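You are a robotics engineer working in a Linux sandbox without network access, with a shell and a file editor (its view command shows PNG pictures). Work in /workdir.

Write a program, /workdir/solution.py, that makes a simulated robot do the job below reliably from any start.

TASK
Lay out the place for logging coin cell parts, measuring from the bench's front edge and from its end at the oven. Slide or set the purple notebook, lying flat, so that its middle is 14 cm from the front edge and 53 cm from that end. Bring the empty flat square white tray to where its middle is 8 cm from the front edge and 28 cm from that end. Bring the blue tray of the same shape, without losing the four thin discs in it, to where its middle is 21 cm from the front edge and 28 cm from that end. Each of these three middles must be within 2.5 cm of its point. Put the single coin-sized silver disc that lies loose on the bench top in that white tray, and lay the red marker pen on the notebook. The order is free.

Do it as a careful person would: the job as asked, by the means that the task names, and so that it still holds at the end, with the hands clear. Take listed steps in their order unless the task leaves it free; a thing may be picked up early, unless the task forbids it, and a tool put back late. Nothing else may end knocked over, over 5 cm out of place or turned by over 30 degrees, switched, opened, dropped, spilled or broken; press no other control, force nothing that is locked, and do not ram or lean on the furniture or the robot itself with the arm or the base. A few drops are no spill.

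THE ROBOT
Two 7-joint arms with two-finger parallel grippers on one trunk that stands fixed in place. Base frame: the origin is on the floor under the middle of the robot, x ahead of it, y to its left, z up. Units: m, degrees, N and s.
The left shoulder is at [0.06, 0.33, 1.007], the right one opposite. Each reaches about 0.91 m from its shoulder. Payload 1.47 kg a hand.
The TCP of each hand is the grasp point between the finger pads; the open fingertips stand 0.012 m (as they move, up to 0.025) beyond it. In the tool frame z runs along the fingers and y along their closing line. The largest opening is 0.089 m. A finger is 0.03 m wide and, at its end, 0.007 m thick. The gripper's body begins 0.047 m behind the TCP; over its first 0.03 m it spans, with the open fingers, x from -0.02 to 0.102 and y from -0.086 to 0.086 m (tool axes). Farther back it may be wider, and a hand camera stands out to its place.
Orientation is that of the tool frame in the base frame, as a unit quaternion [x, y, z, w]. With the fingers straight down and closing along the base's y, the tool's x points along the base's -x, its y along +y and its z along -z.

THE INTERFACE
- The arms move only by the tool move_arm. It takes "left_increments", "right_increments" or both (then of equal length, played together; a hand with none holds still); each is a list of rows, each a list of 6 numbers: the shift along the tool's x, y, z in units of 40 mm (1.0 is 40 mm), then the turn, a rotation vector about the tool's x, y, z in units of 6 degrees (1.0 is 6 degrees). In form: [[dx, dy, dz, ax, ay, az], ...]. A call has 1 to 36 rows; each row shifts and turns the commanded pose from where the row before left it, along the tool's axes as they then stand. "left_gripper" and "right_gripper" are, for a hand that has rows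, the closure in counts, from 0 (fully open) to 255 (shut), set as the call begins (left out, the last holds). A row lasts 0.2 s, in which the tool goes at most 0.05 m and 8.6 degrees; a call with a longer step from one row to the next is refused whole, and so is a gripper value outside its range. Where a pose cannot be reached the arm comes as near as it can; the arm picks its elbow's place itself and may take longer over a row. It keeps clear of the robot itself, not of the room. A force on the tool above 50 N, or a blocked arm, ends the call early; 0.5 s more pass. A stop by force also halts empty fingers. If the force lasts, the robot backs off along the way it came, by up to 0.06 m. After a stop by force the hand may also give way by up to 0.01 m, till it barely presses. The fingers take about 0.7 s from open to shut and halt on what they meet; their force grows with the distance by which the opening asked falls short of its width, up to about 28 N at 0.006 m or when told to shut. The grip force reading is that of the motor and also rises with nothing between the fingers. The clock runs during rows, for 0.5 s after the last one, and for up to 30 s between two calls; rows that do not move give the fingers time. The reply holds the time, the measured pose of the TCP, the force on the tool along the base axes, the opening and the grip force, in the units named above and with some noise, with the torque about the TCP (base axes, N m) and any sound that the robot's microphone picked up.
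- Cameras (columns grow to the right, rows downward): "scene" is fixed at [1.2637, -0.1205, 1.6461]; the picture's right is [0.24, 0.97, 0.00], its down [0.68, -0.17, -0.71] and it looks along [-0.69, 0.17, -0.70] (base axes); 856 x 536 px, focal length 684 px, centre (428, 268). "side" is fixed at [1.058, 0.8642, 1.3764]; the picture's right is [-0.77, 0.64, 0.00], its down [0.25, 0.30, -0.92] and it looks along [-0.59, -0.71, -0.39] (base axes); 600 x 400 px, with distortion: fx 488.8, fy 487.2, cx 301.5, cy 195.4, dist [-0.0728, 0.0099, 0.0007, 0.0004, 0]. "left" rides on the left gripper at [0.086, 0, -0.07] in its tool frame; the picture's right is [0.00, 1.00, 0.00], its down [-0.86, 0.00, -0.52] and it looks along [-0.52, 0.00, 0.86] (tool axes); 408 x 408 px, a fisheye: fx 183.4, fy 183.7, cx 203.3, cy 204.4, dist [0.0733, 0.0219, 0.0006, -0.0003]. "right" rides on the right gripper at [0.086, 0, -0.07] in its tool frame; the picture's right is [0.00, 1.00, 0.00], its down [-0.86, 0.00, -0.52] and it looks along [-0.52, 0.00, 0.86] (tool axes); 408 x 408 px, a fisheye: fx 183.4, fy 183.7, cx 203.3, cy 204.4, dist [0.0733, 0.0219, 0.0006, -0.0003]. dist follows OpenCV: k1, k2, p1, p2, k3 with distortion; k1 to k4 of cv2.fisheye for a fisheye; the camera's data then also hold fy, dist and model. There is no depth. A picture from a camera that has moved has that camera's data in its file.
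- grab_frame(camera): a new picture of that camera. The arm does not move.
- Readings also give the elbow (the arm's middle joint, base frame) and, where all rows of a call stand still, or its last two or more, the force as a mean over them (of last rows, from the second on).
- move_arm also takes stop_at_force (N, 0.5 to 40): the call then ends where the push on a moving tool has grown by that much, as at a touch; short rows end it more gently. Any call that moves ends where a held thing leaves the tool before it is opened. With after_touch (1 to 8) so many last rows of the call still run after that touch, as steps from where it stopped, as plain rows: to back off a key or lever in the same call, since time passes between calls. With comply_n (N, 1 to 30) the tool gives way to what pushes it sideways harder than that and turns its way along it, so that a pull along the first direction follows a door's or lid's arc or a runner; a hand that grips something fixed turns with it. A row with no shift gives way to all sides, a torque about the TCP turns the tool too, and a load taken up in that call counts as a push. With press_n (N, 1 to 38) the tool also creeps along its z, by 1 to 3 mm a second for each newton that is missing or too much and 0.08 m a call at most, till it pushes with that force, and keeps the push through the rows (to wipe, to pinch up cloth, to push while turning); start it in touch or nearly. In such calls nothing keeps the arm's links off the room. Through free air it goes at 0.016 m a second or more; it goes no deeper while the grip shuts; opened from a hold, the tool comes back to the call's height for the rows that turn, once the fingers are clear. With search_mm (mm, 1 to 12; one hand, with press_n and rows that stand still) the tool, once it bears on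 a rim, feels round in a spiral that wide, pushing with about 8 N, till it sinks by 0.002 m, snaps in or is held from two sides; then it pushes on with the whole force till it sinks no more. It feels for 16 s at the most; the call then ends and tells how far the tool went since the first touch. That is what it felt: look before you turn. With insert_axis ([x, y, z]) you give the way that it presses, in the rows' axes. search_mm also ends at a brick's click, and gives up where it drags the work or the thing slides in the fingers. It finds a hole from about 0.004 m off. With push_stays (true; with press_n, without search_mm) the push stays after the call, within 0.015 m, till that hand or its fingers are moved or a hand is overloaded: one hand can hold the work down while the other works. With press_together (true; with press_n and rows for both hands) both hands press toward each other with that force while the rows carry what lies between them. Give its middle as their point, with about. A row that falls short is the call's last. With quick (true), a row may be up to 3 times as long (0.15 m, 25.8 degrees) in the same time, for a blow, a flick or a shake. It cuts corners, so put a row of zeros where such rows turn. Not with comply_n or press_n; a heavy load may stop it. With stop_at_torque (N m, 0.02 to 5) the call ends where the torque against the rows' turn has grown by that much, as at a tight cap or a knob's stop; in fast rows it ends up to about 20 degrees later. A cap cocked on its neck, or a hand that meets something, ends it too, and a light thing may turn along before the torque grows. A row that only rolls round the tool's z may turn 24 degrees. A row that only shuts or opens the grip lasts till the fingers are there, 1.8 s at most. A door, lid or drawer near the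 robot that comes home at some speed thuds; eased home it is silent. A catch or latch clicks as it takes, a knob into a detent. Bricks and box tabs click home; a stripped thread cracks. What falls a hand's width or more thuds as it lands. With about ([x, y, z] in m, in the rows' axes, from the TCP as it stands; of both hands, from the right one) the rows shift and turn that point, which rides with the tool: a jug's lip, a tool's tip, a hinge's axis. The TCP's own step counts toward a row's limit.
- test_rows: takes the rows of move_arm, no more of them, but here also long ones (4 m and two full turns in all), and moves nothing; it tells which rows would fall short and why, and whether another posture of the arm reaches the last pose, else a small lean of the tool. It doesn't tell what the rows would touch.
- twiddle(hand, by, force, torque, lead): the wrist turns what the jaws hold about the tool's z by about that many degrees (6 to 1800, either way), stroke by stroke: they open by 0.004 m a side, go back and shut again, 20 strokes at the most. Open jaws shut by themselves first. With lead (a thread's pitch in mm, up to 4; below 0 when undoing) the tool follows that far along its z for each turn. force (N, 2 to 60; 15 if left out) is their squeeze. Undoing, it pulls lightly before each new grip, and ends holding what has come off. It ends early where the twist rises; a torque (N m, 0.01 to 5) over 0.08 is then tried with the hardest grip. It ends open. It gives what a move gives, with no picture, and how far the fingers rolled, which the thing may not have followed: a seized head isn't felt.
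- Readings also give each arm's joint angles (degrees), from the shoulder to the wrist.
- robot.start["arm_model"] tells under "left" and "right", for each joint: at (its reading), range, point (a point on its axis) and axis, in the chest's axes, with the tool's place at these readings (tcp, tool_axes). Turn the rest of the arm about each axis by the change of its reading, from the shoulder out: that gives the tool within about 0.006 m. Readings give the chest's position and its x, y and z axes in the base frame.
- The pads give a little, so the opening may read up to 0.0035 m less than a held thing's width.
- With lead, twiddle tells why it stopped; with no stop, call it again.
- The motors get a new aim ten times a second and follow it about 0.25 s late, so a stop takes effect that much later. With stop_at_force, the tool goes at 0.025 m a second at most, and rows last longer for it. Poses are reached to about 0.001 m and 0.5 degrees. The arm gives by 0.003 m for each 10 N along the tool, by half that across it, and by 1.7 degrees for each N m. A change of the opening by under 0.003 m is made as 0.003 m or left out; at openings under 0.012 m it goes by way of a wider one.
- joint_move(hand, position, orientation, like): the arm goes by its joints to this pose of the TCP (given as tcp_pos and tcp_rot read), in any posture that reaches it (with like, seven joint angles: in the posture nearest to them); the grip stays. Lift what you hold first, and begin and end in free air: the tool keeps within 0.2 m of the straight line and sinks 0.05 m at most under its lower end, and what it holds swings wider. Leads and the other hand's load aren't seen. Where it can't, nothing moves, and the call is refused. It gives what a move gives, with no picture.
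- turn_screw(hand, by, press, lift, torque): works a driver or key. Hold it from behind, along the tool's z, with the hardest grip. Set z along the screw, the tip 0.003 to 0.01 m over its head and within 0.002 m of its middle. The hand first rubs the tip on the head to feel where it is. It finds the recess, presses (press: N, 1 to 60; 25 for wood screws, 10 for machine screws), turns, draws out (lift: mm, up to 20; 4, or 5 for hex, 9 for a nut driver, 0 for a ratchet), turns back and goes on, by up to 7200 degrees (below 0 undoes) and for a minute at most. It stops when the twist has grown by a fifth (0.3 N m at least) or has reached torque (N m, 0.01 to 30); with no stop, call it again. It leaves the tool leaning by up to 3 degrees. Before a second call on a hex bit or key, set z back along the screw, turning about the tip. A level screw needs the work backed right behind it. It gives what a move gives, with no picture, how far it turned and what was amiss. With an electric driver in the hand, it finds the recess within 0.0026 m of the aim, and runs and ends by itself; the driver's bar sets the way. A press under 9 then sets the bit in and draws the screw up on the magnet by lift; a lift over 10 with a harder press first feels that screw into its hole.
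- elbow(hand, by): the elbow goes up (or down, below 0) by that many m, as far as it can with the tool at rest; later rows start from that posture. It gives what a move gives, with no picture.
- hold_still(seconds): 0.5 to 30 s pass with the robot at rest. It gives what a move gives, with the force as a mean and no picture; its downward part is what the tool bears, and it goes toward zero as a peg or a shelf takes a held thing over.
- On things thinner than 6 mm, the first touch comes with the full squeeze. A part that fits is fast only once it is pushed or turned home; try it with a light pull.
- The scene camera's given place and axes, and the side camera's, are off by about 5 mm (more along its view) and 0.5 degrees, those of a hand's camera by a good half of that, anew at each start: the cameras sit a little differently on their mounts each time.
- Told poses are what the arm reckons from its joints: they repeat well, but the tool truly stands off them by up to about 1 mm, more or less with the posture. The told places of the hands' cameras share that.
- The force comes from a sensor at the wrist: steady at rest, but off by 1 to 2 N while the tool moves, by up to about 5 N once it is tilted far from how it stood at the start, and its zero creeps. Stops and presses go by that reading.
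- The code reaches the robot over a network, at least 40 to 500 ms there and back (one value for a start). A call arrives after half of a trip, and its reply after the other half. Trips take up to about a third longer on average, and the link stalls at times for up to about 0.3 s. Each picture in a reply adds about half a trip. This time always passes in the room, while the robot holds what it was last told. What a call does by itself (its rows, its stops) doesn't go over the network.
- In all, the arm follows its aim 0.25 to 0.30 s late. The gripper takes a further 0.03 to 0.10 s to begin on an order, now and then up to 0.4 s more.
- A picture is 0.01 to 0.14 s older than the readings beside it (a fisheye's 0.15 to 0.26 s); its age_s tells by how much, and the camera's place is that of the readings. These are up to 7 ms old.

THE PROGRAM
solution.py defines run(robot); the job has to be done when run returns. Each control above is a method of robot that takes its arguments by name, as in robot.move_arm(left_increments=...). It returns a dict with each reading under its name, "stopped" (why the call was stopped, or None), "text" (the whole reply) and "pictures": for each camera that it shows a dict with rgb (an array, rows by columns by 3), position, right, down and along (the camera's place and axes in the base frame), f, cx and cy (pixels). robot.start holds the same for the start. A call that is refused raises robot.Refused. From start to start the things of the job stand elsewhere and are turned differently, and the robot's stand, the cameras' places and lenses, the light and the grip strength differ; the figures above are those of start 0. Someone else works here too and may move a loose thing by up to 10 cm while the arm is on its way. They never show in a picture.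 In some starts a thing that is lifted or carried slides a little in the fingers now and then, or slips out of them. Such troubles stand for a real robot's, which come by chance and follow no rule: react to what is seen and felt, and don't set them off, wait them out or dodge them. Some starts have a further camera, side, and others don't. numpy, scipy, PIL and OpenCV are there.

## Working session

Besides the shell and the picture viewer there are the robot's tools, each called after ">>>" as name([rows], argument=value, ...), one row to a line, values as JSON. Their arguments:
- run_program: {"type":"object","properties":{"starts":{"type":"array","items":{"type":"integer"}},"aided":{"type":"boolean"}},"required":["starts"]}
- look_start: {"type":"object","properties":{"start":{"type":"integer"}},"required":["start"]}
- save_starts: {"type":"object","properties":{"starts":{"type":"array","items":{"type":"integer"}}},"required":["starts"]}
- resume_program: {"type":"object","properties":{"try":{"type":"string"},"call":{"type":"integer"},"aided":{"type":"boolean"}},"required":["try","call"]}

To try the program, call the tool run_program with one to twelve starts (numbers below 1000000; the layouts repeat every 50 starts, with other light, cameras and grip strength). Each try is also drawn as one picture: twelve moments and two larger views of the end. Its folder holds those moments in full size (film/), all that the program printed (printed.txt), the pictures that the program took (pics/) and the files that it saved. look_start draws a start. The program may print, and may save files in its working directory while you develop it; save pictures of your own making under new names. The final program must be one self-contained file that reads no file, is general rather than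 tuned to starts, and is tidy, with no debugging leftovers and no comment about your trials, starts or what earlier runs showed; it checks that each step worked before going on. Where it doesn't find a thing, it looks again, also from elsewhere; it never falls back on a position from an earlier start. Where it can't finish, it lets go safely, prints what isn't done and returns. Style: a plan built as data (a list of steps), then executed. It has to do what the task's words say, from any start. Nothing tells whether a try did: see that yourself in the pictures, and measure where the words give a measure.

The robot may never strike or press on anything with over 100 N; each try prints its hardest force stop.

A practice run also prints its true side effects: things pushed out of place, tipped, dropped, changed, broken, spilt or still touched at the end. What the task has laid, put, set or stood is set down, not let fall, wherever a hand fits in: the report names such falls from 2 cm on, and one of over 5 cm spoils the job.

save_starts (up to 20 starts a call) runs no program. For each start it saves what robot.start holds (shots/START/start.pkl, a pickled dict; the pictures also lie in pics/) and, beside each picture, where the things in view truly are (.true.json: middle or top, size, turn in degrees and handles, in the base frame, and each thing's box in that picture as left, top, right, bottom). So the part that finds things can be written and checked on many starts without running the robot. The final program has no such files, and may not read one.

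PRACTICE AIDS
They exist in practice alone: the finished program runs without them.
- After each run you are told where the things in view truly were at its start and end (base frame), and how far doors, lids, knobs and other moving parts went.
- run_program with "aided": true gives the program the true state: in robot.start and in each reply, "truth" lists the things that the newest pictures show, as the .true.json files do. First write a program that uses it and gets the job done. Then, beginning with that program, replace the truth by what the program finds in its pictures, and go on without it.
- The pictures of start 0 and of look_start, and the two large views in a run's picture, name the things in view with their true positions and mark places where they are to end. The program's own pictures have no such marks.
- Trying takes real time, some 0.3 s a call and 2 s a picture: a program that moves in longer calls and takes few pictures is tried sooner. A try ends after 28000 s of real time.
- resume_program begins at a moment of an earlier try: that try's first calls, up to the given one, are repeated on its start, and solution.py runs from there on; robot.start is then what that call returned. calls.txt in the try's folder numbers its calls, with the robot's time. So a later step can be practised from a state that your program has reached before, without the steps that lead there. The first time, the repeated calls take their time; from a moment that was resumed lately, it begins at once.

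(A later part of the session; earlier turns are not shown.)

```bash
cd /workdir && ls && cat src/a_head.py && cat src/d_job.py
```

```text
dev
pics
runs
shots
solution.py
src
start0
"""Lay out the place for logging coin cell parts.

The hand cameras measure the bench's corner and find the five things. PLAN says
what goes where. Each step is looked at before and after it is done, and is done
again if it did not work. Lengths are in metres and angles in degrees.
"""
from dataclasses import dataclass, replace
from itertools import combinations, product

import cv2
import numpy as np
from scipy.optimize import least_squares
from scipy.spatial.transform import Rotation

NOTEBOOK, PEN, DISC = "notebook", "marker pen", "silver disc"
WHITE_TRAY, BLUE_TRAY = "white tray", "blue tray"


@dataclass(frozen=True)
class Step:
    action: str           # "slide" or "carry"
    thing: str
    point: tuple = None   # where its middle goes: (from the front edge, from the oven end)
    onto: str = None      # or the thing that it goes on or in


PLAN = [
    Step("slide", NOTEBOOK, point=(0.14, 0.53)),
    Step("carry", PEN, onto=NOTEBOOK),
    Step("carry", WHITE_TRAY, point=(0.08, 0.28)),
    Step("carry", DISC, onto=WHITE_TRAY),
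    Step("carry", BLUE_TRAY, point=(0.21, 0.28)),
]


@dataclass(frozen=True)
class Shape:
    length: float
    width: float
    height: float
    corner: float         # radius of the outline's corners
    floor: float = None   # height of the face that other things can lie on


@dataclass(frozen=True)
class Grip:
    approach: float       # opening on the way down
    release: float        # opening that lets go
    tips: float           # height of the fingertips over the thing's foot
    depth: float          # how far the tips reach below the line of contact
    held: tuple           # least and greatest opening with the thing between the pads
    max_lean: float = 40  # of the fingers from the vertical


@dataclass(frozen=True)
class Press:
    opening: float        # of the fingers whose tips draw the thing along
    force: float          # in newtons
    off_middle: tuple     # how far from the thing's middle they may press


TRAY_SHAPE = Shape(0.085, 0.080, 0.014, 0.008, floor=0.004)
TRAY_WALL = 0.003
TRAY_GRIP = Grip(0.026, 0.020, 0.0065, 0.006, (0.001, 0.008))
SHAPES = {
    NOTEBOOK: Shape(0.210, 0.155, 0.013, 0.003, floor=0.013),
    PEN: Shape(0.135, 0.018, 0.018, 0.003),
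    DISC: Shape(0.020, 0.020, 0.003, 0.010),
    WHITE_TRAY: TRAY_SHAPE,
    BLUE_TRAY: TRAY_SHAPE,
}
GRIPS = {
    PEN: Grip(0.042, 0.036, 0.002, 0.007, (0.013, 0.024)),
    DISC: Grip(0.040, 0.030, 0.0, 0.003, (0.014, 0.023), max_lean=0),
    WHITE_TRAY: TRAY_GRIP,
    BLUE_TRAY: TRAY_GRIP,
}
PRESSES = {
    NOTEBOOK: Press(0.040, 10.0, (0.0, 0.02, 0.04)),
    DISC: Press(0.0, 4.0, (0.0,)),
}
THIN_DISCS = 4            # in the blue tray

BENCH_HEIGHT = 0.86       # serves for the first pictures, until the top has been felt
STRIP_DEPTH = 0.31        # the bench is free this far from its front edge
STRIP_LENGTH = 1.15       # and is searched this far from its end
LOW_GEAR = (0.40, 0.105)  # up to this depth, what stands behind the strip is lower than this

HOVER = 0.05              # fingertips over the bench between places
CARRY_GAP = 0.007         # a carried thing passes this far over what lies under it
AIM_TOLERANCE = 0.010     # a middle further than this from its point is moved again
TASK_TOLERANCE = 0.020    # the task's 2.5 cm, less the error of measuring
TRIES = 10                # of one step
REVIEWS = 4               # of the whole place


class Trouble(Exception):
    """An action did not go as meant."""


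# ---------------------------------------------------------------- geometry

def unit(angle):
    return np.array([np.cos(np.radians(angle)), np.sin(np.radians(angle))])


def turned(points, angle):
    c, s = unit(angle)
    return np.asarray(points) @ np.array([[c, s], [-s, c]])


def bearing(vector):
    return float(np.degrees(np.arctan2(vector[1], vector[0])))


def wrap(angle, period=360.0):
    return (angle + period / 2) % period - period / 2


def distance(a, b):
    return float(np.linalg.norm(np.subtract(a, b)))


@dataclass(frozen=True, eq=False)
class Spot:
    """Where a thing lies: its middle, the way its length runs, its foot over the bench."""
    shape: Shape
    xy: np.ndarray
    yaw: float = 0.0
    foot: float = 0.0

    @property
    def top(self):
        return self.foot + self.shape.height

    @property
    def core(self):
        """Half sizes of the rectangle through the centres of the rounded corners."""
        return np.array([self.shape.length, self.shape.width]) / 2 - self.shape.corner

    def gap(self, points):
        """Distance of points from the outline, below zero inside it."""
        q = np.abs(turned(np.asarray(points) - self.xy, -self.yaw)) - self.core
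        outside = np.linalg.norm(np.maximum(q, 0), axis=-1)
        return outside + np.minimum(q.max(axis=-1), 0) - self.shape.corner

    def outline(self):
        """Points round the outline, about a centimetre apart."""
        points = []
        for side, (a, b) in enumerate([self.core, self.core[::-1]] * 2):
            straight = [(a + self.shape.corner, t) for t in np.linspace(-b, b, int(b / 0.005) + 2)]
            points.append(turned(straight + [(a, b) + self.shape.corner * unit(45)], 90 * side))
        return self.xy + turned(np.vstack(points), self.yaw)

    def clearance(self, other):
        return float(min(self.gap(other.outline()).min(), other.gap(self.outline()).min()))

    def holds(self, other):
        """Whether the other thing's middle lies on or in this one."""
        return self.shape.floor is not None and other.shape.floor is None and self.gap(other.xy) < 0


def sweep(stops):
    """The spots that a thing passes on straight ways between the stops."""
    passed = [stops[0]]
    for a, b in zip(stops, stops[1:]):
        n = int(max(distance(a.xy, b.xy) / 0.015, abs(b.yaw - a.yaw) / 10)) + 1
        passed += [replace(b, xy=a.xy + t * (b.xy - a.xy), yaw=a.yaw + t * (b.yaw - a.yaw))
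                   for t in np.arange(1, n + 1) / n]
    return passed


@dataclass(frozen=True, eq=False)
class Bench:
    """The bench's corner at the oven, the way from its front edge to its back, its height."""
    corner: np.ndarray
    yaw: float
    z: float

    def at(self, depth, along):
        return self.corner + turned(np.stack(np.broadcast_arrays(depth, along), axis=-1), self.yaw)

    def measure(self, xy):
        """(from the front edge, from the oven end) of points."""
        return turned(np.asarray(xy) - self.corner, -self.yaw)

    def in_strip(self, xy, margin=0.0):
        local = self.measure(xy)
        return np.all((local > margin) & (local < np.array([STRIP_DEPTH, STRIP_LENGTH]) - margin), axis=-1)


# ---------------------------------------------------------------- choosing grips and ways

@dataclass(frozen=True, eq=False)
class Transfer:
    """One way for a hand to bring a thing from one spot to another."""
    hand: Hand
    start: Spot
    end: Spot
    pick: Stance

    def stance_at(self, spot):
        """The hand's stance when the thing is at that spot."""
        turn = spot.yaw - self.start.yaw
        xy = spot.xy + turned(self.pick.heel[:2] - self.start.xy, turn)
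        return Stance(np.append(xy, self.pick.heel[2] + spot.foot - self.start.foot),
                      self.pick.facing + turn, self.pick.lean)

    def gets_to(self, bench, spots):
        """Whether the arm reaches the thing at all these spots, clear of the equipment."""
        return all(self.hand.reaches(stance.at_height(stance.heel[2] + HOVER)) and not stance.intrusion(bench)
                   for stance in map(self.stance_at, spots))

    @property
    def strain(self):
        """A cost of leaning, turning and stretching."""
        twist = abs(self.pick.facing - self.hand.bearing_of(self.start.xy))
        stretch = sum(distance(spot.xy, self.hand.shoulder[:2]) for spot in (self.start, self.end))
        return 0.02 * self.pick.lean + 0.003 * abs(self.end.yaw - self.start.yaw) + 0.004 * twist + stretch


def cheapest(choices):
    return min(choices, key=lambda choice: choice[0])[1] if choices else None


def crowding(points, others):
    """A cost that rises steeply as the points come near other things."""
    gap = min((other.gap(points).min() for other in others), default=1.0)
    return float(max(0.0, 1 - gap / 0.012)) ** 2 * 6


def holds_on(name, spot):
    """Pairs of a point to close on and a facing of the hand that suit the thing."""
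    if name == DISC:
        return [(spot.xy, facing) for facing in range(0, 360, 15)]
    if name == PEN:
        return [(spot.xy, spot.yaw + flip) for flip in (0, 180)]
    walls = (np.array([spot.shape.length, spot.shape.width] * 2) - TRAY_WALL) / 2
    return [(spot.xy + half * unit(spot.yaw + 90 * i), spot.yaw + 90 * i + flip)
            for i, half in enumerate(walls) for flip in (90, -90)]


def turns_of(name, spot, yaw):
    """Turns that the thing may make on its way, each with a cost; square to yaw is best."""
    if name == DISC:
        return [(turn, 0.0) for turn in (0, -25, 25, -50, 50)]
    period = 180 if name == PEN else 90
    square = (yaw - spot.yaw) % period
    return [(square, 0.0), (square - period, 0.0)] + [(turn, 1.0) for turn in (0, -30, 30)]


def choose_transfer(hands, bench, name, start, goal, others):
    """The hand, hold, lean and turn that bring the thing to its goal with most room to spare, or None."""
    grip = GRIPS[name]
    beside_start = [other for other in others if not other.holds(start)]
    beside_goal = [other for other in others if not other.holds(goal) and not start.holds(other)]
    choices = []
    for hand, (xy, facing), (turn, cost) in product(hands, holds_on(name, start), turns_of(name, start, goal.yaw)):
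        z, end = bench.z + start.foot + grip.tips, replace(goal, yaw=start.yaw + turn)
        for lean in (lean for lean in LEANS if lean <= grip.max_lean):
            transfer = Transfer(hand, start, end, Stance.gripping(xy, z, hand.facing_near(xy, facing), lean, grip.depth))
            if transfer.gets_to(bench, (start, end)):
                fingers = transfer.pick.fingers(grip.approach)
                cost += crowding(fingers, beside_start) + np.mean(bench.measure(fingers).min(axis=-1) < 0)
                cost += crowding(np.vstack([transfer.stance_at(end).fingers(grip.release), end.outline()]), beside_goal)
                choices.append((cost + transfer.strain, transfer))
                break
    return cheapest(choices)


def choose_way(bench, transfer, grip, others):
    """The stops of a low way that passes over as few other things as it can."""
    start, end = transfer.start, transfer.end
    others = [other for other in others if not start.holds(other)]
    middle = replace(end, xy=(start.xy + end.xy) / 2, yaw=(start.yaw + end.yaw) / 2)
    detours = [replace(middle, xy=middle.xy + size * unit(angle))
               for size, angle in product((0.04, 0.08, 0.12), range(0, 360, 45))]
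    ways = [[start, end]] + [[start, via, end] for via in detours
                             if bench.in_strip(via.outline(), 0.01).all() and transfer.gets_to(bench, [via])]
    choices = []
    for stops in ways:
        points = np.vstack([part for spot in sweep(stops)
                            for part in (spot.outline(), transfer.stance_at(spot).fingers(grip.held[1]))])
        under = [other for other in others if other.gap(points).min() < 0.008]
        foot = max([start.foot, end.foot] + [other.top for other in under]) + CARRY_GAP
        length = sum(distance(a.xy, b.xy) for a, b in zip(stops, stops[1:]))
        choices.append((len(under) + length, [replace(stop, foot=foot) for stop in stops]))
    return cheapest(choices)


def choose_press(hands, bench, name, stops, others):
    """The hand and stance that draw the thing through the stops, pressing near its middle, or None."""
    press, start = PRESSES[name], stops[0]
    choices = []
    for hand, shift in product(hands, press.off_middle):
        outward = hand.bearing_of(start.xy)
        upright = [(bench.yaw - 90, 0, 0.0), (bench.yaw + 90, 0, 0.0), (bench.yaw, 0, 0.6)]
        for facing, lean, cost in upright + [(outward + turn, lean, 1.0) for turn in (0, -25, 25) for lean in LEANS[1:]]:
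            pick = Stance.gripping(start.xy - shift * unit(outward), bench.z + start.top, facing, lean)
            transfer = Transfer(hand, start, stops[-1], pick)
            if transfer.gets_to(bench, stops):
                fingers = np.vstack([transfer.stance_at(spot).fingers(press.opening) for spot in sweep(stops)])
                choices.append((cost + 20 * shift + transfer.strain + crowding(fingers, others), transfer))
    return cheapest(choices)


def free_spots(bench, wanted, others, room):
    """The spots that keep that much room from the others, the nearest to the wanted one first."""
    spots = [replace(wanted, xy=bench.at(depth, along), foot=0.0)
             for depth, along in product(np.arange(0.05, 0.25, 0.015), np.arange(0.05, 0.9, 0.015))]
    for spot in sorted(spots, key=lambda spot: distance(spot.xy, wanted.xy)):
        if bench.in_strip(spot.outline(), 0.025).all() and all(spot.clearance(other) > room for other in others):
            yield spot
    raise Trouble("there is no free place on the bench")


# ---------------------------------------------------------------- the job

class Job:
    """What is known of the bench and the things, and the actions that PLAN is made of."""

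    def __init__(self, robot):
        self.robot = robot
        self.troubles = (Trouble, robot.Refused)
        self.left, self.right = Hand(robot, "left"), Hand(robot, "right")
        self.hands = (self.left, self.right)
        self.bench = None
        self.z = BENCH_HEIGHT
        self.seen = {}
        self.thin_discs = None

    # Moving between places

    def travel(self, hand, stance):
        """Bring an open hand to a stance at hover height or above, with the other hand out of its way."""
        for other in self.hands:
            if other is not hand:
                self.send_home(other)
        hand.rise(self.z + HOVER)
        hand.go(stance.at_height(max(stance.heel[2], self.z + HOVER)))
        hand.open_to(FULL_OPENING)

    def send_home(self, hand):
        if distance(hand.stance.heel, hand.home.heel) > 0.02:
            hand.rise(self.z + HOVER)
            hand.go(hand.home)

    def let_go(self, hand):
        """Set down whatever the hand may hold, lift the hand clear and open it."""
        grip, hand.holding = hand.holding, None
        if grip and hand.opening >= grip.held[0]:
            hand.lower(self.z + grip.tips - 0.004)
            hand.open_to(min(FULL_OPENING, max(grip.release, hand.opening + 0.008)))
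        hand.rise(self.z + HOVER)
        hand.open_to(FULL_OPENING)

    # Looking

    def look(self, view, but=None):
        """Note the things that a picture shows; return those that it shows from close by."""
        plan = Plan(view, self.bench)
        found = {name: spot for name, spot in find_things(plan, self.seen).items() if name != but}
        close = {name: spot for name, spot in found.items() if plan.is_close(spot)}
        for name, spot in found.items():
            if name in close or name not in self.seen or distance(spot.xy, self.seen[name].xy) > 0.02:
                self.seen[name] = spot
        if BLUE_TRAY in close and (count := count_thin_discs(plan, close[BLUE_TRAY])) is not None:
            self.thin_discs = count
        return close

    def view_of(self, xy, height, hand=None):
        hand = hand or min(self.hands, key=lambda hand: distance(xy, hand.shoulder[:2]))
        self.travel(hand, hand.stance_to_see(xy, self.z + height))
        return hand.view()

    def inspect(self, name, hand=None):
        """Look from above, then aslant, where the thing was last seen; tell whether it is there."""
        height = 0.25 if name == NOTEBOOK else 0.19
        return any(name in self.look(self.view_of(self.seen[name].xy + offset, height, hand))
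                   for offset in ((0.0, 0.0), (-0.03, 0.07), (0.02, -0.07)))

    def search_views(self, near):
        """Pictures of the whole strip, first from high up and then from lower down."""
        high = [(0.17, along, 0.27) for along in (0.2, 0.45, 0.7, 0.95)]
        low = [(depth, along, 0.18) for along in np.arange(0.12, 1.0, 0.16) for depth in (0.08, 0.22)]
        for places in (high, low):
            for depth, along, height in sorted(places, key=lambda place: distance(self.bench.at(*place[:2]), near)):
                yield self.view_of(self.bench.at(depth, along), height)
            for camera in self.robot.start["pictures"]:
                if camera not in SHOULDERS:
                    yield View(self.robot.grab_frame(camera=camera)["pictures"][camera])

    def locate(self, name, hand=None):
        """Where the thing is now, by a close look; it is searched for if it is not where it was."""
        if name in self.seen and self.inspect(name, hand):
            return self.seen[name]
        near = self.seen.pop(name).xy if name in self.seen else self.bench.at(0.17, 0.4)
        for view in self.search_views(near):
            self.look(view)
            if name in self.seen and self.inspect(name):
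                return self.seen[name]
            self.seen.pop(name, None)
        raise Trouble(f"the {name} is not to be seen")

    def survey(self, alongs):
        """Look over the strip from above; return the names of the things seen from close by."""
        return {name for along in alongs for name in self.look(self.view_of(self.bench.at(0.15, along), 0.24))}

    def locate_all_but(self, names):
        for name in SHAPES:
            if name not in names:
                try:
                    self.locate(name)
                except Trouble as trouble:
                    print(trouble)

    # Getting ready

    def prepare(self):
        self.unfold_arms()
        for _ in range(2):
            self.measure_bench()
            self.survey((0.4, 0.78))
            self.locate_all_but(set(self.seen))
            if abs(self.feel_bench()) < 0.004:
                break

    def unfold_arms(self):
        waiting = list(self.hands)
        for hand in self.hands * 2:
            if hand in waiting:
                try:
                    hand.unfold()
                    waiting.remove(hand)
                except self.robot.Refused:
                    hand.go(replace(hand.stance, heel=hand.home.heel))
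        if waiting:
            raise Trouble("an arm cannot get into its working posture")

    def measure_bench(self):
        """Find the bench's corner in pictures from two places that agree about it."""
        hand, views, sightings = self.right, [], []
        for offset in ((0.49, 0.11), (0.48, 0.03), (0.56, 0.07), (0.43, 0.07), (0.50, -0.06),
                       (0.52, 0.20), (0.62, 0.02), (0.42, -0.06), (0.62, 0.16)):
            views.append(self.view_of(hand.shoulder[:2] + offset, 0.27, hand))
            bench = find_bench(views[-1], self.z)
            if bench is None:
                continue
            for other in sightings:
                if distance(other.corner, bench.corner) < 0.008 and abs(other.yaw - bench.yaw) < 1.0:
                    self.bench = Bench((other.corner + bench.corner) / 2, (other.yaw + bench.yaw) / 2, self.z)
                    for view in views:
                        self.look(view)
                    return
            sightings.append(bench)
        raise Trouble("the bench's corner is not to be seen")

    def feel_bench(self):
        """Touch a free place to learn the bench's height; return by how much it was off."""
        hand = self.right
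        wanted = Spot(SHAPES[DISC], self.bench.at(0.08, 0.28))
        for _ in range(3):
            free = next(free_spots(self.bench, wanted, self.seen.values(), 0.045))
            self.travel(hand, Stance.gripping(free.xy, self.z + HOVER, hand.bearing_of(free.xy), 0))
            self.look(hand.view())
            if all(free.clearance(other) > 0.03 for other in self.seen.values()):
                break
        hand.open_to(0.02)
        touched = hand.lower(self.z - 0.03)
        error = hand.stance.heel[2] - self.z
        if touched:
            self.z += error
            self.bench = replace(self.bench, z=self.z)
        self.let_go(hand)
        return error if touched else 0.0

    # Working through the plan

    def others(self, name):
        return [spot for other, spot in self.seen.items() if other != name]

    def goal(self, step):
        shape = SHAPES[step.thing]
        if step.point:
            return Spot(shape, self.bench.at(*step.point), self.bench.yaw)
        base = self.seen[step.onto]
        return Spot(shape, base.xy, base.yaw, base.foot + base.shape.floor)

    def is_done(self, step, tolerance):
        spot = self.seen.get(step.thing)
        if spot is None:
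            return False
        if step.point:
            return distance(spot.xy, self.bench.at(*step.point)) <= tolerance
        base = self.seen.get(step.onto)
        return base is not None and base.gap(spot.outline()).max() < 0

    def execute(self, plan):
        """Always do the first step that the pictures do not show done; then look at all afresh."""
        tries = dict.fromkeys(plan, TRIES)

        def next_step():
            return next((step for step in plan if tries[step] and not self.is_done(step, AIM_TOLERANCE)), None)

        for _ in range(REVIEWS):
            while step := next_step():
                tries[step] -= 1
                try:
                    self.attempt(step)
                except self.troubles as trouble:
                    print(f"{step.thing}: {trouble}")
                    if any(name not in self.seen for name in (step.thing, step.onto) if name):
                        tries[step] //= 4
            self.locate_all_but(self.survey((0.53, 0.28)))
            if next_step() is None:
                return

    def attempt(self, step):
        """Do a step once. If that goes wrong, let go and see where the thing has got to."""
        for name in (step.thing, step.onto):
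            if name and name not in self.seen:
                self.locate(name)
        try:
            {"slide": self.slide, "carry": self.carry}[step.action](step)
        except self.troubles as trouble:
            print(f"{step.thing}: {trouble}")
            for hand in self.hands:
                self.let_go(hand)
            if step.thing in self.seen:
                self.locate(step.thing)

    def clear(self, name, area):
        """Put aside the things that lie in the area which a thing needs; tell whether any did."""
        blocking = [other for other, spot in self.seen.items()
                    if other not in (name, NOTEBOOK) and (name == NOTEBOOK or not self.seen[name].holds(spot))
                    and min(spot.clearance(part) for part in area) < 0.008]
        for other in blocking:
            aside = replace(self.seen[other], yaw=self.bench.yaw)
            self.move_by_hand(other, lambda: next(free_spots(self.bench, aside, self.others(other) + area, 0.03)))
        return bool(blocking)

    # Sliding

    def slide(self, step):
        """Draw the thing forward, away from what lies at the back, and then along to its point."""
        start, goal = self.locate(step.thing), self.goal(step)
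        depth, along = self.bench.measure(start.xy)
        stops = [start, replace(start, xy=self.bench.at(min(depth, step.point[0]), along)),
                 replace(goal, yaw=start.yaw + wrap(goal.yaw - start.yaw, 90))]
        if not self.is_done(step, AIM_TOLERANCE) and not self.clear(step.thing, sweep(stops)):
            self.draw(step.thing, stops)

    def draw(self, name, stops):
        """Press on the thing with the fingertips and draw it through the stops."""
        press, start = PRESSES[name], stops[0]
        transfer = choose_press(self.hands, self.bench, name, stops, self.others(name))
        if transfer is None:
            raise Trouble(f"the {name} is out of reach")
        hand, top = transfer.hand, self.z + start.top
        self.travel(hand, transfer.pick.at_height(self.z + HOVER))
        now = self.look(hand.view()).get(name, start)
        if distance(now.xy, start.xy) > 0.012:
            raise Trouble(f"the {name} has moved")
        hand.open_to(press.opening)
        hand.go(transfer.stance_at(replace(start, xy=now.xy)).at_height(top + 0.015), speed=0.08)
        if not hand.lower(top - 0.010):
            raise Trouble(f"the fingers did not meet the {name}")
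        if hand.stance.heel[2] > top + 0.004:
            raise Trouble(f"something lies on the {name}")
        hand.drag([transfer.stance_at(stop) for stop in stops[1:]], press.force)
        self.seen[name] = stops[-1]
        self.let_go(hand)
        self.locate(name, hand)

    def draw_nearer(self, name, goal):
        """Draw a thing to the nearest free spot from which a hand can take it to its goal."""
        start, others = self.locate(name), self.others(name)
        for spot in free_spots(self.bench, start, others, 0.03):
            beyond = replace(spot, xy=spot.xy + 0.012 * unit(self.bench.yaw))
            if (distance(spot.xy, start.xy) > 0.015
                    and choose_transfer(self.hands, self.bench, name, beyond, goal, others)
                    and all(passed.clearance(other) > min(0.008, start.clearance(other) - 0.001)
                            for passed in sweep([start, spot]) for other in others)):
                return self.draw(name, [start, spot])

    # Carrying

    def carry(self, step):
        if step.point:
            self.clear(step.thing, [self.goal(step)])
        self.move_by_hand(step.thing, lambda: self.goal(step))

    def move_by_hand(self, name, goal):
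        """Pick a thing up, carry it low and set it down; goal() tells where, by the newest pictures."""
        grip = GRIPS[name]
        transfer = self.hover_over(name, goal)
        hand = transfer.hand
        stops = choose_way(self.bench, transfer, grip, self.others(name))
        self.take(name, transfer)
        hand.go(transfer.stance_at(stops[0]), speed=0.04)
        hand.go(*map(transfer.stance_at, stops[1:]), speed=0.08)
        self.look(hand.view(), but=name)
        if distance(goal().xy, transfer.end.xy) > 0.02:
            hand.go(*map(transfer.stance_at, stops[-2::-1]), speed=0.08)
            raise Trouble(f"the place for the {name} has moved")
        level = transfer.stance_at(transfer.end).heel[2]
        hand.lower(level - 0.006, force=2.5)
        if hand.stance.heel[2] > level + 0.006:
            raise Trouble(f"something is in the place for the {name}")
        hand.open_to(grip.release)
        hand.rise(self.z + transfer.end.foot + HOVER)
        hand.open_to(FULL_OPENING)
        self.seen[name] = transfer.end
        if name not in self.look(hand.view()):
            self.locate(name, hand)

    def hover_over(self, name, goal):
        """Hold the open hand over the thing until a picture from there shows it where it was thought."""
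        transfer = None
        for _ in range(6):
            start = self.seen[name]
            last, transfer = transfer, choose_transfer(self.hands, self.bench, name, start, goal(), self.others(name))
            if transfer is None and name in PRESSES:
                self.draw_nearer(name, goal())
                continue
            if transfer is None:
                raise Trouble(f"no hand can take the {name} from where it lies to its place")
            hand = transfer.hand
            if last and last.hand is hand and distance(last.start.xy, start.xy) < 0.012:
                return transfer
            self.travel(hand, transfer.pick.at_height(self.z + start.foot + HOVER))
            if name not in self.look(hand.view()):
                self.locate(name, hand)
        raise Trouble(f"the {name} does not stay where it is")

    def take(self, name, transfer):
        """Lower the fingers round the thing, see that it is still there, and close them."""
        grip, hand, level = GRIPS[name], transfer.hand, transfer.pick.heel[2]
        hand.open_to(grip.approach)
        hand.go(transfer.pick.at_height(self.z + transfer.start.foot + HOVER))
        hand.lower(level - 0.006 if grip.tips == 0 else level)
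        if hand.stance.heel[2] > level + 0.0025:
            raise Trouble("the fingers met something on their way down")
        now = self.look(hand.view()).get(name, transfer.start)
        if distance(now.xy, transfer.start.xy) > 0.010:
            raise Trouble(f"the {name} has moved")
        hand.close_on(grip)

    # Ending

    def finish(self):
        for hand in self.hands:
            try:
                self.let_go(hand)
                self.send_home(hand)
            except self.troubles as trouble:
                print(trouble)

    def report(self, plan):
        faults = [f"the {step.thing} is not in its place" for step in plan if not self.is_done(step, TASK_TOLERANCE)]
        if self.thin_discs not in (None, THIN_DISCS):
            faults.append(f"{self.thin_discs} of {THIN_DISCS} thin discs are seen in the {BLUE_TRAY}")
        print("Not done: " + "; ".join(faults) if faults else "Done: everything is in its place.")


def run(robot):
    job = Job(robot)
    try:
        job.prepare()
        job.execute(PLAN)
    except job.troubles as trouble:
        print(trouble)
    finally:
        job.finish()
    job.report(PLAN)
```

```bash
cd /workdir && cat src/b_vision.py
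```

```text
# ---------------------------------------------------------------- pictures

CELL = 0.001              # of a plan view
COARSEST = 0.004          # pixels that cover more of the bench than this are not used
FINE = 0.002              # pixels of a hand camera up to this size are good to measure and grip by
THIN_DISC = 0.016         # diameter
HUES = {NOTEBOOK: 58, BLUE_TRAY: 142, PEN: -3}     # of (log red/green, log blue/green)
COVER_WIDTH = 0.148                                # of the notebook without its spiral
PEN_MARKS = (0.044, -0.065)                        # red cap and red tail, from the pen's middle

# In a hand camera's picture, in focal lengths from its centre; the left half mirrors the right.
FISHEYE_RIM = 1.2
GRIPPER_BODY = 0.57                                # hides all that is lower in the picture
FINGER_EDGE = np.array([(0.377, 0.453), (0.352, 0.346), (0.399, 0.185), (0.420, 0.170),
                        (0.470, 0.170), (0.521, 0.279), (0.592, 0.401)])
FINGER_TIP = np.array([0.003, 0.047, 0.008])       # of the open gripper, in the tool's axes


def pixels_at(image, places, interpolation=cv2.INTER_LINEAR):
    return cv2.remap(image, np.float32(places), None, interpolation)


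class View:
    """A picture with its camera, and which of its pixels are free of the robot's own hand."""

    def __init__(self, picture, on_hand=False):
        self.picture, self.on_hand = picture, on_hand
        self.logs = np.log(np.float32(picture["rgb"]) + 6)
        self.origin = np.array(picture["position"], dtype=float)
        self.axes = np.array([picture[name] for name in ("right", "down", "along")], dtype=float)
        self.focal = np.array([picture["f"], picture.get("fy") or picture["f"]])
        self.centre = np.array([picture["cx"], picture["cy"]])
        self.free = np.pad(np.ones(np.subtract(self.logs.shape[:2], 2), np.uint8), 1)
        if on_hand:
            rows, columns = np.indices(self.free.shape)
            x, y = (columns - self.centre[0]) / self.focal[0], (rows - self.centre[1]) / self.focal[1]
            self.free[(np.hypot(x, y) > FISHEYE_RIM) | (y > GRIPPER_BODY)] = 0

    def hide(self, corners):
        """Mark what a convex body with these corners covers."""
        cv2.fillConvexPoly(self.free, cv2.convexHull(np.int32(np.round(self.project(corners)))), 0)

    def project(self, points):
        """Pixels of points in the base frame; far outside the picture for those out of sight."""
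        x, y, z = np.moveaxis((points - self.origin) @ self.axes.T, -1, 0)
        k = np.zeros(5)
        if self.picture.get("dist") is not None:
            k[:len(self.picture["dist"])] = self.picture["dist"]
        if self.picture.get("model") == "fisheye":
            r = np.maximum(np.hypot(x, y), 1e-9)
            angle = np.arctan2(r, z)
            scale = angle * np.polyval([*k[3::-1], 1.0], angle ** 2) / r
            x, y, lost = x * scale, y * scale, angle > 1.4
        else:
            x, y = x / np.maximum(z, 1e-3), y / np.maximum(z, 1e-3)
            r2 = x * x + y * y
            scale = np.polyval([k[4], k[1], k[0], 1.0], r2)
            x, y, lost = (x * scale + 2 * k[2] * x * y + k[3] * (r2 + 2 * x * x),
                          y * scale + 2 * k[3] * x * y + k[2] * (r2 + 2 * y * y), r2 > 1.2)
        return np.where(lost[..., None], -1000.0, self.centre + self.focal * np.stack([x, y], -1))

    def pixel_size(self, xy, z):
        """The longer side of a pixel on the level z."""
        height = self.origin[2] - z
        return (np.sum((xy - self.origin[:2]) ** 2, axis=-1) + height ** 2) / height / self.focal[0]

    def sample(self, xy, z):
        """Log brightness and two log colour ratios at a grid of places, and which are in sight."""
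        pixels = self.project(np.dstack([xy, np.full(xy.shape[:2], z)]))
        logs = pixels_at(self.logs, pixels)
        tones = np.dstack([logs.mean(axis=-1), logs[..., [0, 2]] - logs[..., [1]]])
        return tones, pixels_at(self.free, pixels, cv2.INTER_NEAREST) > 0


def mount_offset(view, tcp, axes):
    """How far a hand camera sits from its told place (tool axes), by where it shows the open
    fingers; and how clearly it shows them, from 0 to 1."""
    light = cv2.GaussianBlur(view.logs.mean(axis=-1), (0, 0), 0.7)
    starts, runs = FINGER_EDGE[:-1], np.diff(FINGER_EDGE, axis=0)
    edge = np.vstack([starts + t * runs for t in np.arange(0.5, 6) / 6]) * view.focal
    normals = np.tile(1.2 * turned(runs, -90) / np.linalg.norm(runs, axis=1)[:, None], (6, 1))
    shifts = np.array(list(product(np.arange(-14, 14.1, 0.5), repeat=2)))
    tips, shown, clarity = [], [], 1.0
    for side in (-1, 1):
        outside, inside = (pixels_at(light, view.centre + shifts[:, None] + (edge + way * normals) * (side, 1))
                           for way in (1, -1))
        matches = np.tanh(2 * (outside - inside)).mean(axis=1)
        tips.append(tcp + axes @ (FINGER_TIP * (1, side, 1)))
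        shown.append(view.project(tips[-1]) + shifts[matches.argmax()])
        clarity = min(clarity, matches.max())
    fit = least_squares(lambda offset: (view.project(tips - axes @ offset) - shown).ravel(), np.zeros(3))
    return fit.x, float(clarity)


def grown(mask, by):
    """The mask widened on all sides, or narrowed if `by` is below zero."""
    kernel = cv2.getStructuringElement(cv2.MORPH_ELLIPSE, (2 * round(abs(by) / CELL) + 1,) * 2)
    return (cv2.dilate if by > 0 else cv2.erode)(np.uint8(mask), kernel) > 0


def blobs(mask, least, most):
    """The connected parts of a mask with an area between the bounds, the largest first."""
    _, labels, stats, _ = cv2.connectedComponentsWithStats(np.uint8(mask))
    areas = stats[1:, cv2.CC_STAT_AREA] * CELL ** 2
    return [labels == i + 1 for i in np.argsort(-areas) if least <= areas[i] <= most]


class Plan:
    """The free strip in a picture, redrawn as from straight above, with the bench's grey as zero."""

    def __init__(self, view, bench):
        self.view, self.bench, self.level = view, bench, SHAPES[DISC].height
        depths, alongs = np.arange(-0.06, STRIP_DEPTH + 0.07, CELL), np.arange(-0.06, STRIP_LENGTH, CELL)
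        near = view.pixel_size(bench.at(STRIP_DEPTH / 2, alongs), bench.z) < 1.2 * COARSEST
        self.xy = bench.at(*np.meshgrid(depths, alongs[near] if near.sum() > 100 else alongs, indexing="ij"))
        tones, in_sight = view.sample(self.xy, bench.z + self.level)
        self.valid = in_sight & (view.pixel_size(self.xy, bench.z) < COARSEST)
        self.on_bench = self.valid & (bench.measure(self.xy).min(axis=-1) > -0.003)
        grey = self.on_bench & (np.abs(tones[..., 1:]).max(axis=-1) < 0.25)
        self.tones = cv2.GaussianBlur(tones - (np.median(tones[grey], axis=0) if grey.any() else 0), (0, 0), 0.7)
        self.light = self.tones[..., 0]
        self.chroma = np.linalg.norm(self.tones[..., 1:], axis=-1)
        self.hue = np.degrees(np.arctan2(self.tones[..., 2], self.tones[..., 1]))

    def coloured(self, name, chroma):
        return self.valid & (self.chroma > chroma) & (np.abs(self.hue - HUES[name]) < 26)

    def moved_to(self, xy, level):
        """Where what is drawn at xy really is, if it is that high over the bench."""
        foot, height = self.view.origin[:2], self.view.origin[2] - self.bench.z
        return foot + (xy - foot) * (height - level) / (height - self.level)

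    def is_close(self, spot):
        return self.view.on_hand and self.view.pixel_size(spot.xy, self.bench.z) < FINE


# ---------------------------------------------------------------- finding the bench

def first_edge(view, z, start, outward, span):
    """The nearest long straight edge across the way from start: a point on it and its normal."""
    ways, across = np.arange(0, 0.42, CELL), np.arange(*span, 2 * CELL)
    edges = []
    for angle in outward + np.arange(-6, 7):
        xy = start + turned(np.dstack(np.meshgrid(ways, across, indexing="ij")), angle)
        tones, in_sight = view.sample(xy, z)
        plain = ~grown(np.abs(tones[..., 1:]).max(axis=-1) > 0.45, 0.005)
        tones = cv2.blur(tones * np.float32([1, 2, 2]), (5, 3))
        in_sight = in_sight[6:] & in_sight[:-6]
        steps = np.linalg.norm(tones[6:] - tones[:-6], axis=-1) * in_sight * plain[3:-3]
        long = (steps > 0.08).sum(axis=1) > 0.72 * np.maximum(in_sight.sum(axis=1), 60)
        if long.any():
            first = max(np.argmax(long), 4)
            strengths = np.sqrt(np.minimum(steps[first:first + 8], 0.6)).sum(axis=1)
            band = slice(first + strengths.argmax() - 4, first + strengths.argmax() + 5)
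            rows, columns = np.nonzero(steps[band] > np.maximum(0.08, 0.75 * steps[band].max(axis=0)))
            edges.append((ways[first], strengths.max(), xy[3:-3][band][rows, columns]))
    if not edges:
        return None
    nearest = min(way for way, _, _ in edges)
    points = max((edge for edge in edges if edge[0] < nearest + 0.02), key=lambda edge: edge[1])[2]
    middle = points.mean(axis=0)
    return middle, outward + wrap(bearing(np.linalg.svd(points - middle, full_matrices=False)[2][1]) - outward, 180)


def find_bench(view, z):
    """The bench's corner in a picture taken from over the bench near it, or None."""
    start = view.origin[:2] + (0.08, 0.0)
    front = first_edge(view, z, start, 180, (-0.30, 0.04))
    end = front and first_edge(view, z, np.array([front[0][0], start[1]]), -90, (0.015, 0.26))
    if not end or abs(front[1] - end[1] - 270) > 2.5:
        return None
    yaw = 0.7 * (front[1] - 180) + 0.3 * (end[1] + 90)
    return Bench(front[0] + unit(yaw + 90) * ((end[0] - front[0]) @ unit(yaw + 90)), yaw, z)


# ---------------------------------------------------------------- finding the things

def fit_box(plan, blob, edges, shape):
    """Fit a thing's outline to a blob's; return the share of it that is borne out, and the spot."""
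    hull = cv2.convexHull(cv2.findNonZero(np.uint8(blob)))
    rim = cv2.polylines(np.zeros(blob.shape, np.uint8), [hull], True, 1) > 0
    points = plan.xy[rim & edges & grown(blob, 0.002)][::2]
    if len(points) < 30:
        return 0.0, None
    middle, _, angle = cv2.minAreaRect(np.float32(plan.moved_to(plan.xy[rim], shape.height) / CELL))
    fits = []
    for yaw, levels in product((angle, angle + 90), ([1.0], [0.0, 0.5, 1.0])):
        rays = [plan.moved_to(points, level * shape.height) for level in levels]

        def misfit(pose):
            return np.min([Spot(shape, pose[:2] * CELL, pose[2]).gap(ray) for ray in rays], axis=0) / CELL

        pose = least_squares(misfit, [*middle, yaw], loss="cauchy", f_scale=2.0, max_nfev=30).x
        spot = Spot(shape, pose[:2] * CELL, float(wrap(pose[2], 180)))
        gaps = np.linalg.norm(spot.outline()[:, None] - np.vstack(rays), axis=-1).min(axis=1)
        fits.append((np.mean(gaps < 0.005) * np.mean(np.exp(-(misfit(pose) / 3.0) ** 2)), spot))
    return max(fits, key=lambda fit: fit[0])


def find_box(plan, masks, edges, shape):
    """The best fit of a thing to a blob of the masks, whose outlines count where `edges` is set."""
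    area = shape.length * shape.width
    fits = [fit_box(plan, blob, edges, shape) for mask in masks for blob in blobs(mask, 0.3 * area, 1.8 * area)]
    fits = [(fit, spot) for fit, spot in fits if fit > 0.45 and plan.bench.in_strip(spot.xy, -0.005)]
    return max(fits, key=lambda pair: pair[0])[1] if fits else None


def find_notebook(plan):
    covers = [grown(grown(plan.coloured(NOTEBOOK, chroma), -0.003), 0.003) for chroma in (0.12, 0.25)]
    joined = [grown(grown(cover, 0.015), -0.015) for cover in covers]
    cover = find_box(plan, joined, grown(plan.valid, -0.004), replace(SHAPES[NOTEBOOK], width=COVER_WIDTH))
    return cover and replace(cover, shape=SHAPES[NOTEBOOK])


def find_blue_tray(plan):
    masks = [plan.coloured(BLUE_TRAY, chroma) for chroma in (0.2, 0.35)]
    return find_box(plan, masks, grown(plan.valid, -0.004), TRAY_SHAPE)


def find_white_tray(plan):
    masks = [plan.on_bench & (plan.chroma < 0.2) & (plan.light > light) for light in np.arange(-0.15, 1.1, 0.15)]
    sharp = cv2.morphologyEx(plan.light, cv2.MORPH_GRADIENT, np.ones((5, 5), np.uint8)) > 0.18
    plain = ~grown(plan.coloured(NOTEBOOK, 0.15) | plan.coloured(BLUE_TRAY, 0.15), 0.004)
    return find_box(plan, masks, grown(plan.on_bench, -0.004) & sharp & plain, TRAY_SHAPE)


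def set_on(bases, spot_at):
    """The spot that spot_at(foot) gives on the first base which holds it, or else on the bench."""
    for base in bases:
        spot = spot_at(base.foot + base.shape.floor)
        if base.holds(spot):
            return spot
    return spot_at(0.0)


def find_pen(plan, known):
    """The pen by its red cap, which must be wholly in sight, and its small red tail."""
    shape, (to_cap, to_tail) = SHAPES[PEN], PEN_MARKS
    bases = [known[NOTEBOOK]] if NOTEBOOK in known else []
    cut = grown(~plan.valid, 0.002)
    for large, small in combinations(blobs(grown(plan.coloured(PEN, 0.4), 0.002), 0.8e-4, 40e-4)[:6], 2):
        if large.sum() * CELL ** 2 < 6e-4 or (large & cut).any():
            continue
        cap, tail = plan.xy[large].mean(axis=0), plan.xy[small].mean(axis=0)
        middle = cap + (tail - cap) * to_cap / (to_cap - to_tail)
        spot = set_on(bases, lambda foot: Spot(
            shape, plan.moved_to(middle, foot + shape.height / 2), bearing(cap - tail), foot))
        apart = distance(*plan.moved_to(np.array([cap, tail]), spot.foot + shape.height / 2))
        if abs(apart - (to_cap - to_tail)) < 0.012 and plan.bench.in_strip(spot.xy, -0.005):
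            return spot
    return None


def circles(plan, diameter):
    """Uncoloured circles of that size on the strip, as (score from 0 to 1, xy), the best first."""
    tones = cv2.GaussianBlur(plan.tones * np.float32([1, 1.5, 1.5]), (0, 0), 0.6)
    slopes = cv2.Sobel(tones, cv2.CV_32F, 1, 0, scale=1 / 8) + 1j * cv2.Sobel(tones, cv2.CV_32F, 0, 1, scale=1 / 8)
    power = (np.abs(slopes) ** 2).sum(axis=-1)
    grain = 6 * np.median(power[plan.on_bench]) + 0.006 ** 2
    # An edge is kept by its doubled angle, so that dark on light counts like light on dark.
    edges = np.complex64((slopes ** 2).sum(axis=-1) / (power + grain) * plan.valid)
    radius, span = diameter / 2 / CELL, np.arange(-14, 15)
    offsets = span + 1j * span[:, None]
    ring = np.exp(-((np.abs(offsets) - radius) / 1.5) ** 2)
    kernel = np.complex64(ring / ring.sum() * np.exp(2j * np.angle(offsets)))
    votes = cv2.filter2D(edges.real, -1, kernel.real) + cv2.filter2D(edges.imag, -1, kernel.imag)
    peaks = (votes > 0.2) & (votes == cv2.dilate(votes, np.ones((15, 15), np.uint8)))
    peaks &= grown(plan.valid, -diameter / 2) & plan.bench.in_strip(plan.xy)
    rays = unit(np.arange(0, 360, 7.5)).T

    def around(image, cell, radii):
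        places = np.int32(np.round(cell + np.multiply.outer(radii, rays[:, ::-1])))
        return image[tuple(np.moveaxis(np.clip(places, 0, np.subtract(image.shape, 1)), -1, 0))]

    found = []
    for cell in np.argwhere(peaks):
        rim = (around(edges, cell, radius + np.linspace(-1.2, 1.6, 5)) * (rays @ (1, -1j)) ** 2).real.max(axis=0)
        weaker_arcs = np.sort(rim.reshape(12, -1).mean(axis=1))[:7].mean()
        clutter = np.abs(around(edges, cell, [1, 2.5, 4])).mean() + np.median(np.abs(around(edges, cell, radius + 7)))
        if around(plan.chroma, cell, 3).mean() < 0.25:
            found.append((weaker_arcs - 0.3 * clutter, plan.xy[tuple(cell)]))
    return sorted(found, key=lambda circle: -circle[0])


def find_disc(plan, known):
    """The best circle of the disc's size away from the blue tray; a faint one only where it was last."""
    shape = SHAPES[DISC]
    bases = [known[name] for name in (WHITE_TRAY, NOTEBOOK) if name in known]
    blue = plan.xy[plan.coloured(BLUE_TRAY, 0.15)]
    for score, xy in circles(plan, shape.length):
        spot = set_on(bases, lambda foot: Spot(shape, plan.moved_to(xy, foot + shape.height), 0.0, foot))
        in_blue = np.sum(np.linalg.norm(blue - xy, axis=-1) < 0.016) > 80
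        if in_blue or any(known[name].gap(spot.xy) < 0 for name in (BLUE_TRAY, PEN) if name in known):
            continue
        if score > (0.25 if DISC in known and distance(known[DISC].xy, spot.xy) < 0.012 else 0.42):
            return spot
    return None


def count_thin_discs(plan, tray):
    """How many thin discs lie in the tray, or None if its floor is not well in sight."""
    floor = tray.gap(plan.xy) < -2 * TRAY_WALL
    if not plan.is_close(tray) or not plan.valid[floor].all():
        return None
    return sum(score > 0.3 and tray.gap(xy) < -2 * TRAY_WALL for score, xy in circles(plan, THIN_DISC))


def find_things(plan, seen):
    """The things that a picture shows, by name; `seen` holds where they were last."""
    if not plan.on_bench.any():
        return {}
    finders = {NOTEBOOK: find_notebook, BLUE_TRAY: find_blue_tray, WHITE_TRAY: find_white_tray}
    found = {name: spot for name, find in finders.items() if (spot := find(plan))}
    for name, find in ((PEN, find_pen), (DISC, find_disc)):
        if spot := find(plan, {**seen, **found}):
            found[name] = spot
    return found
```

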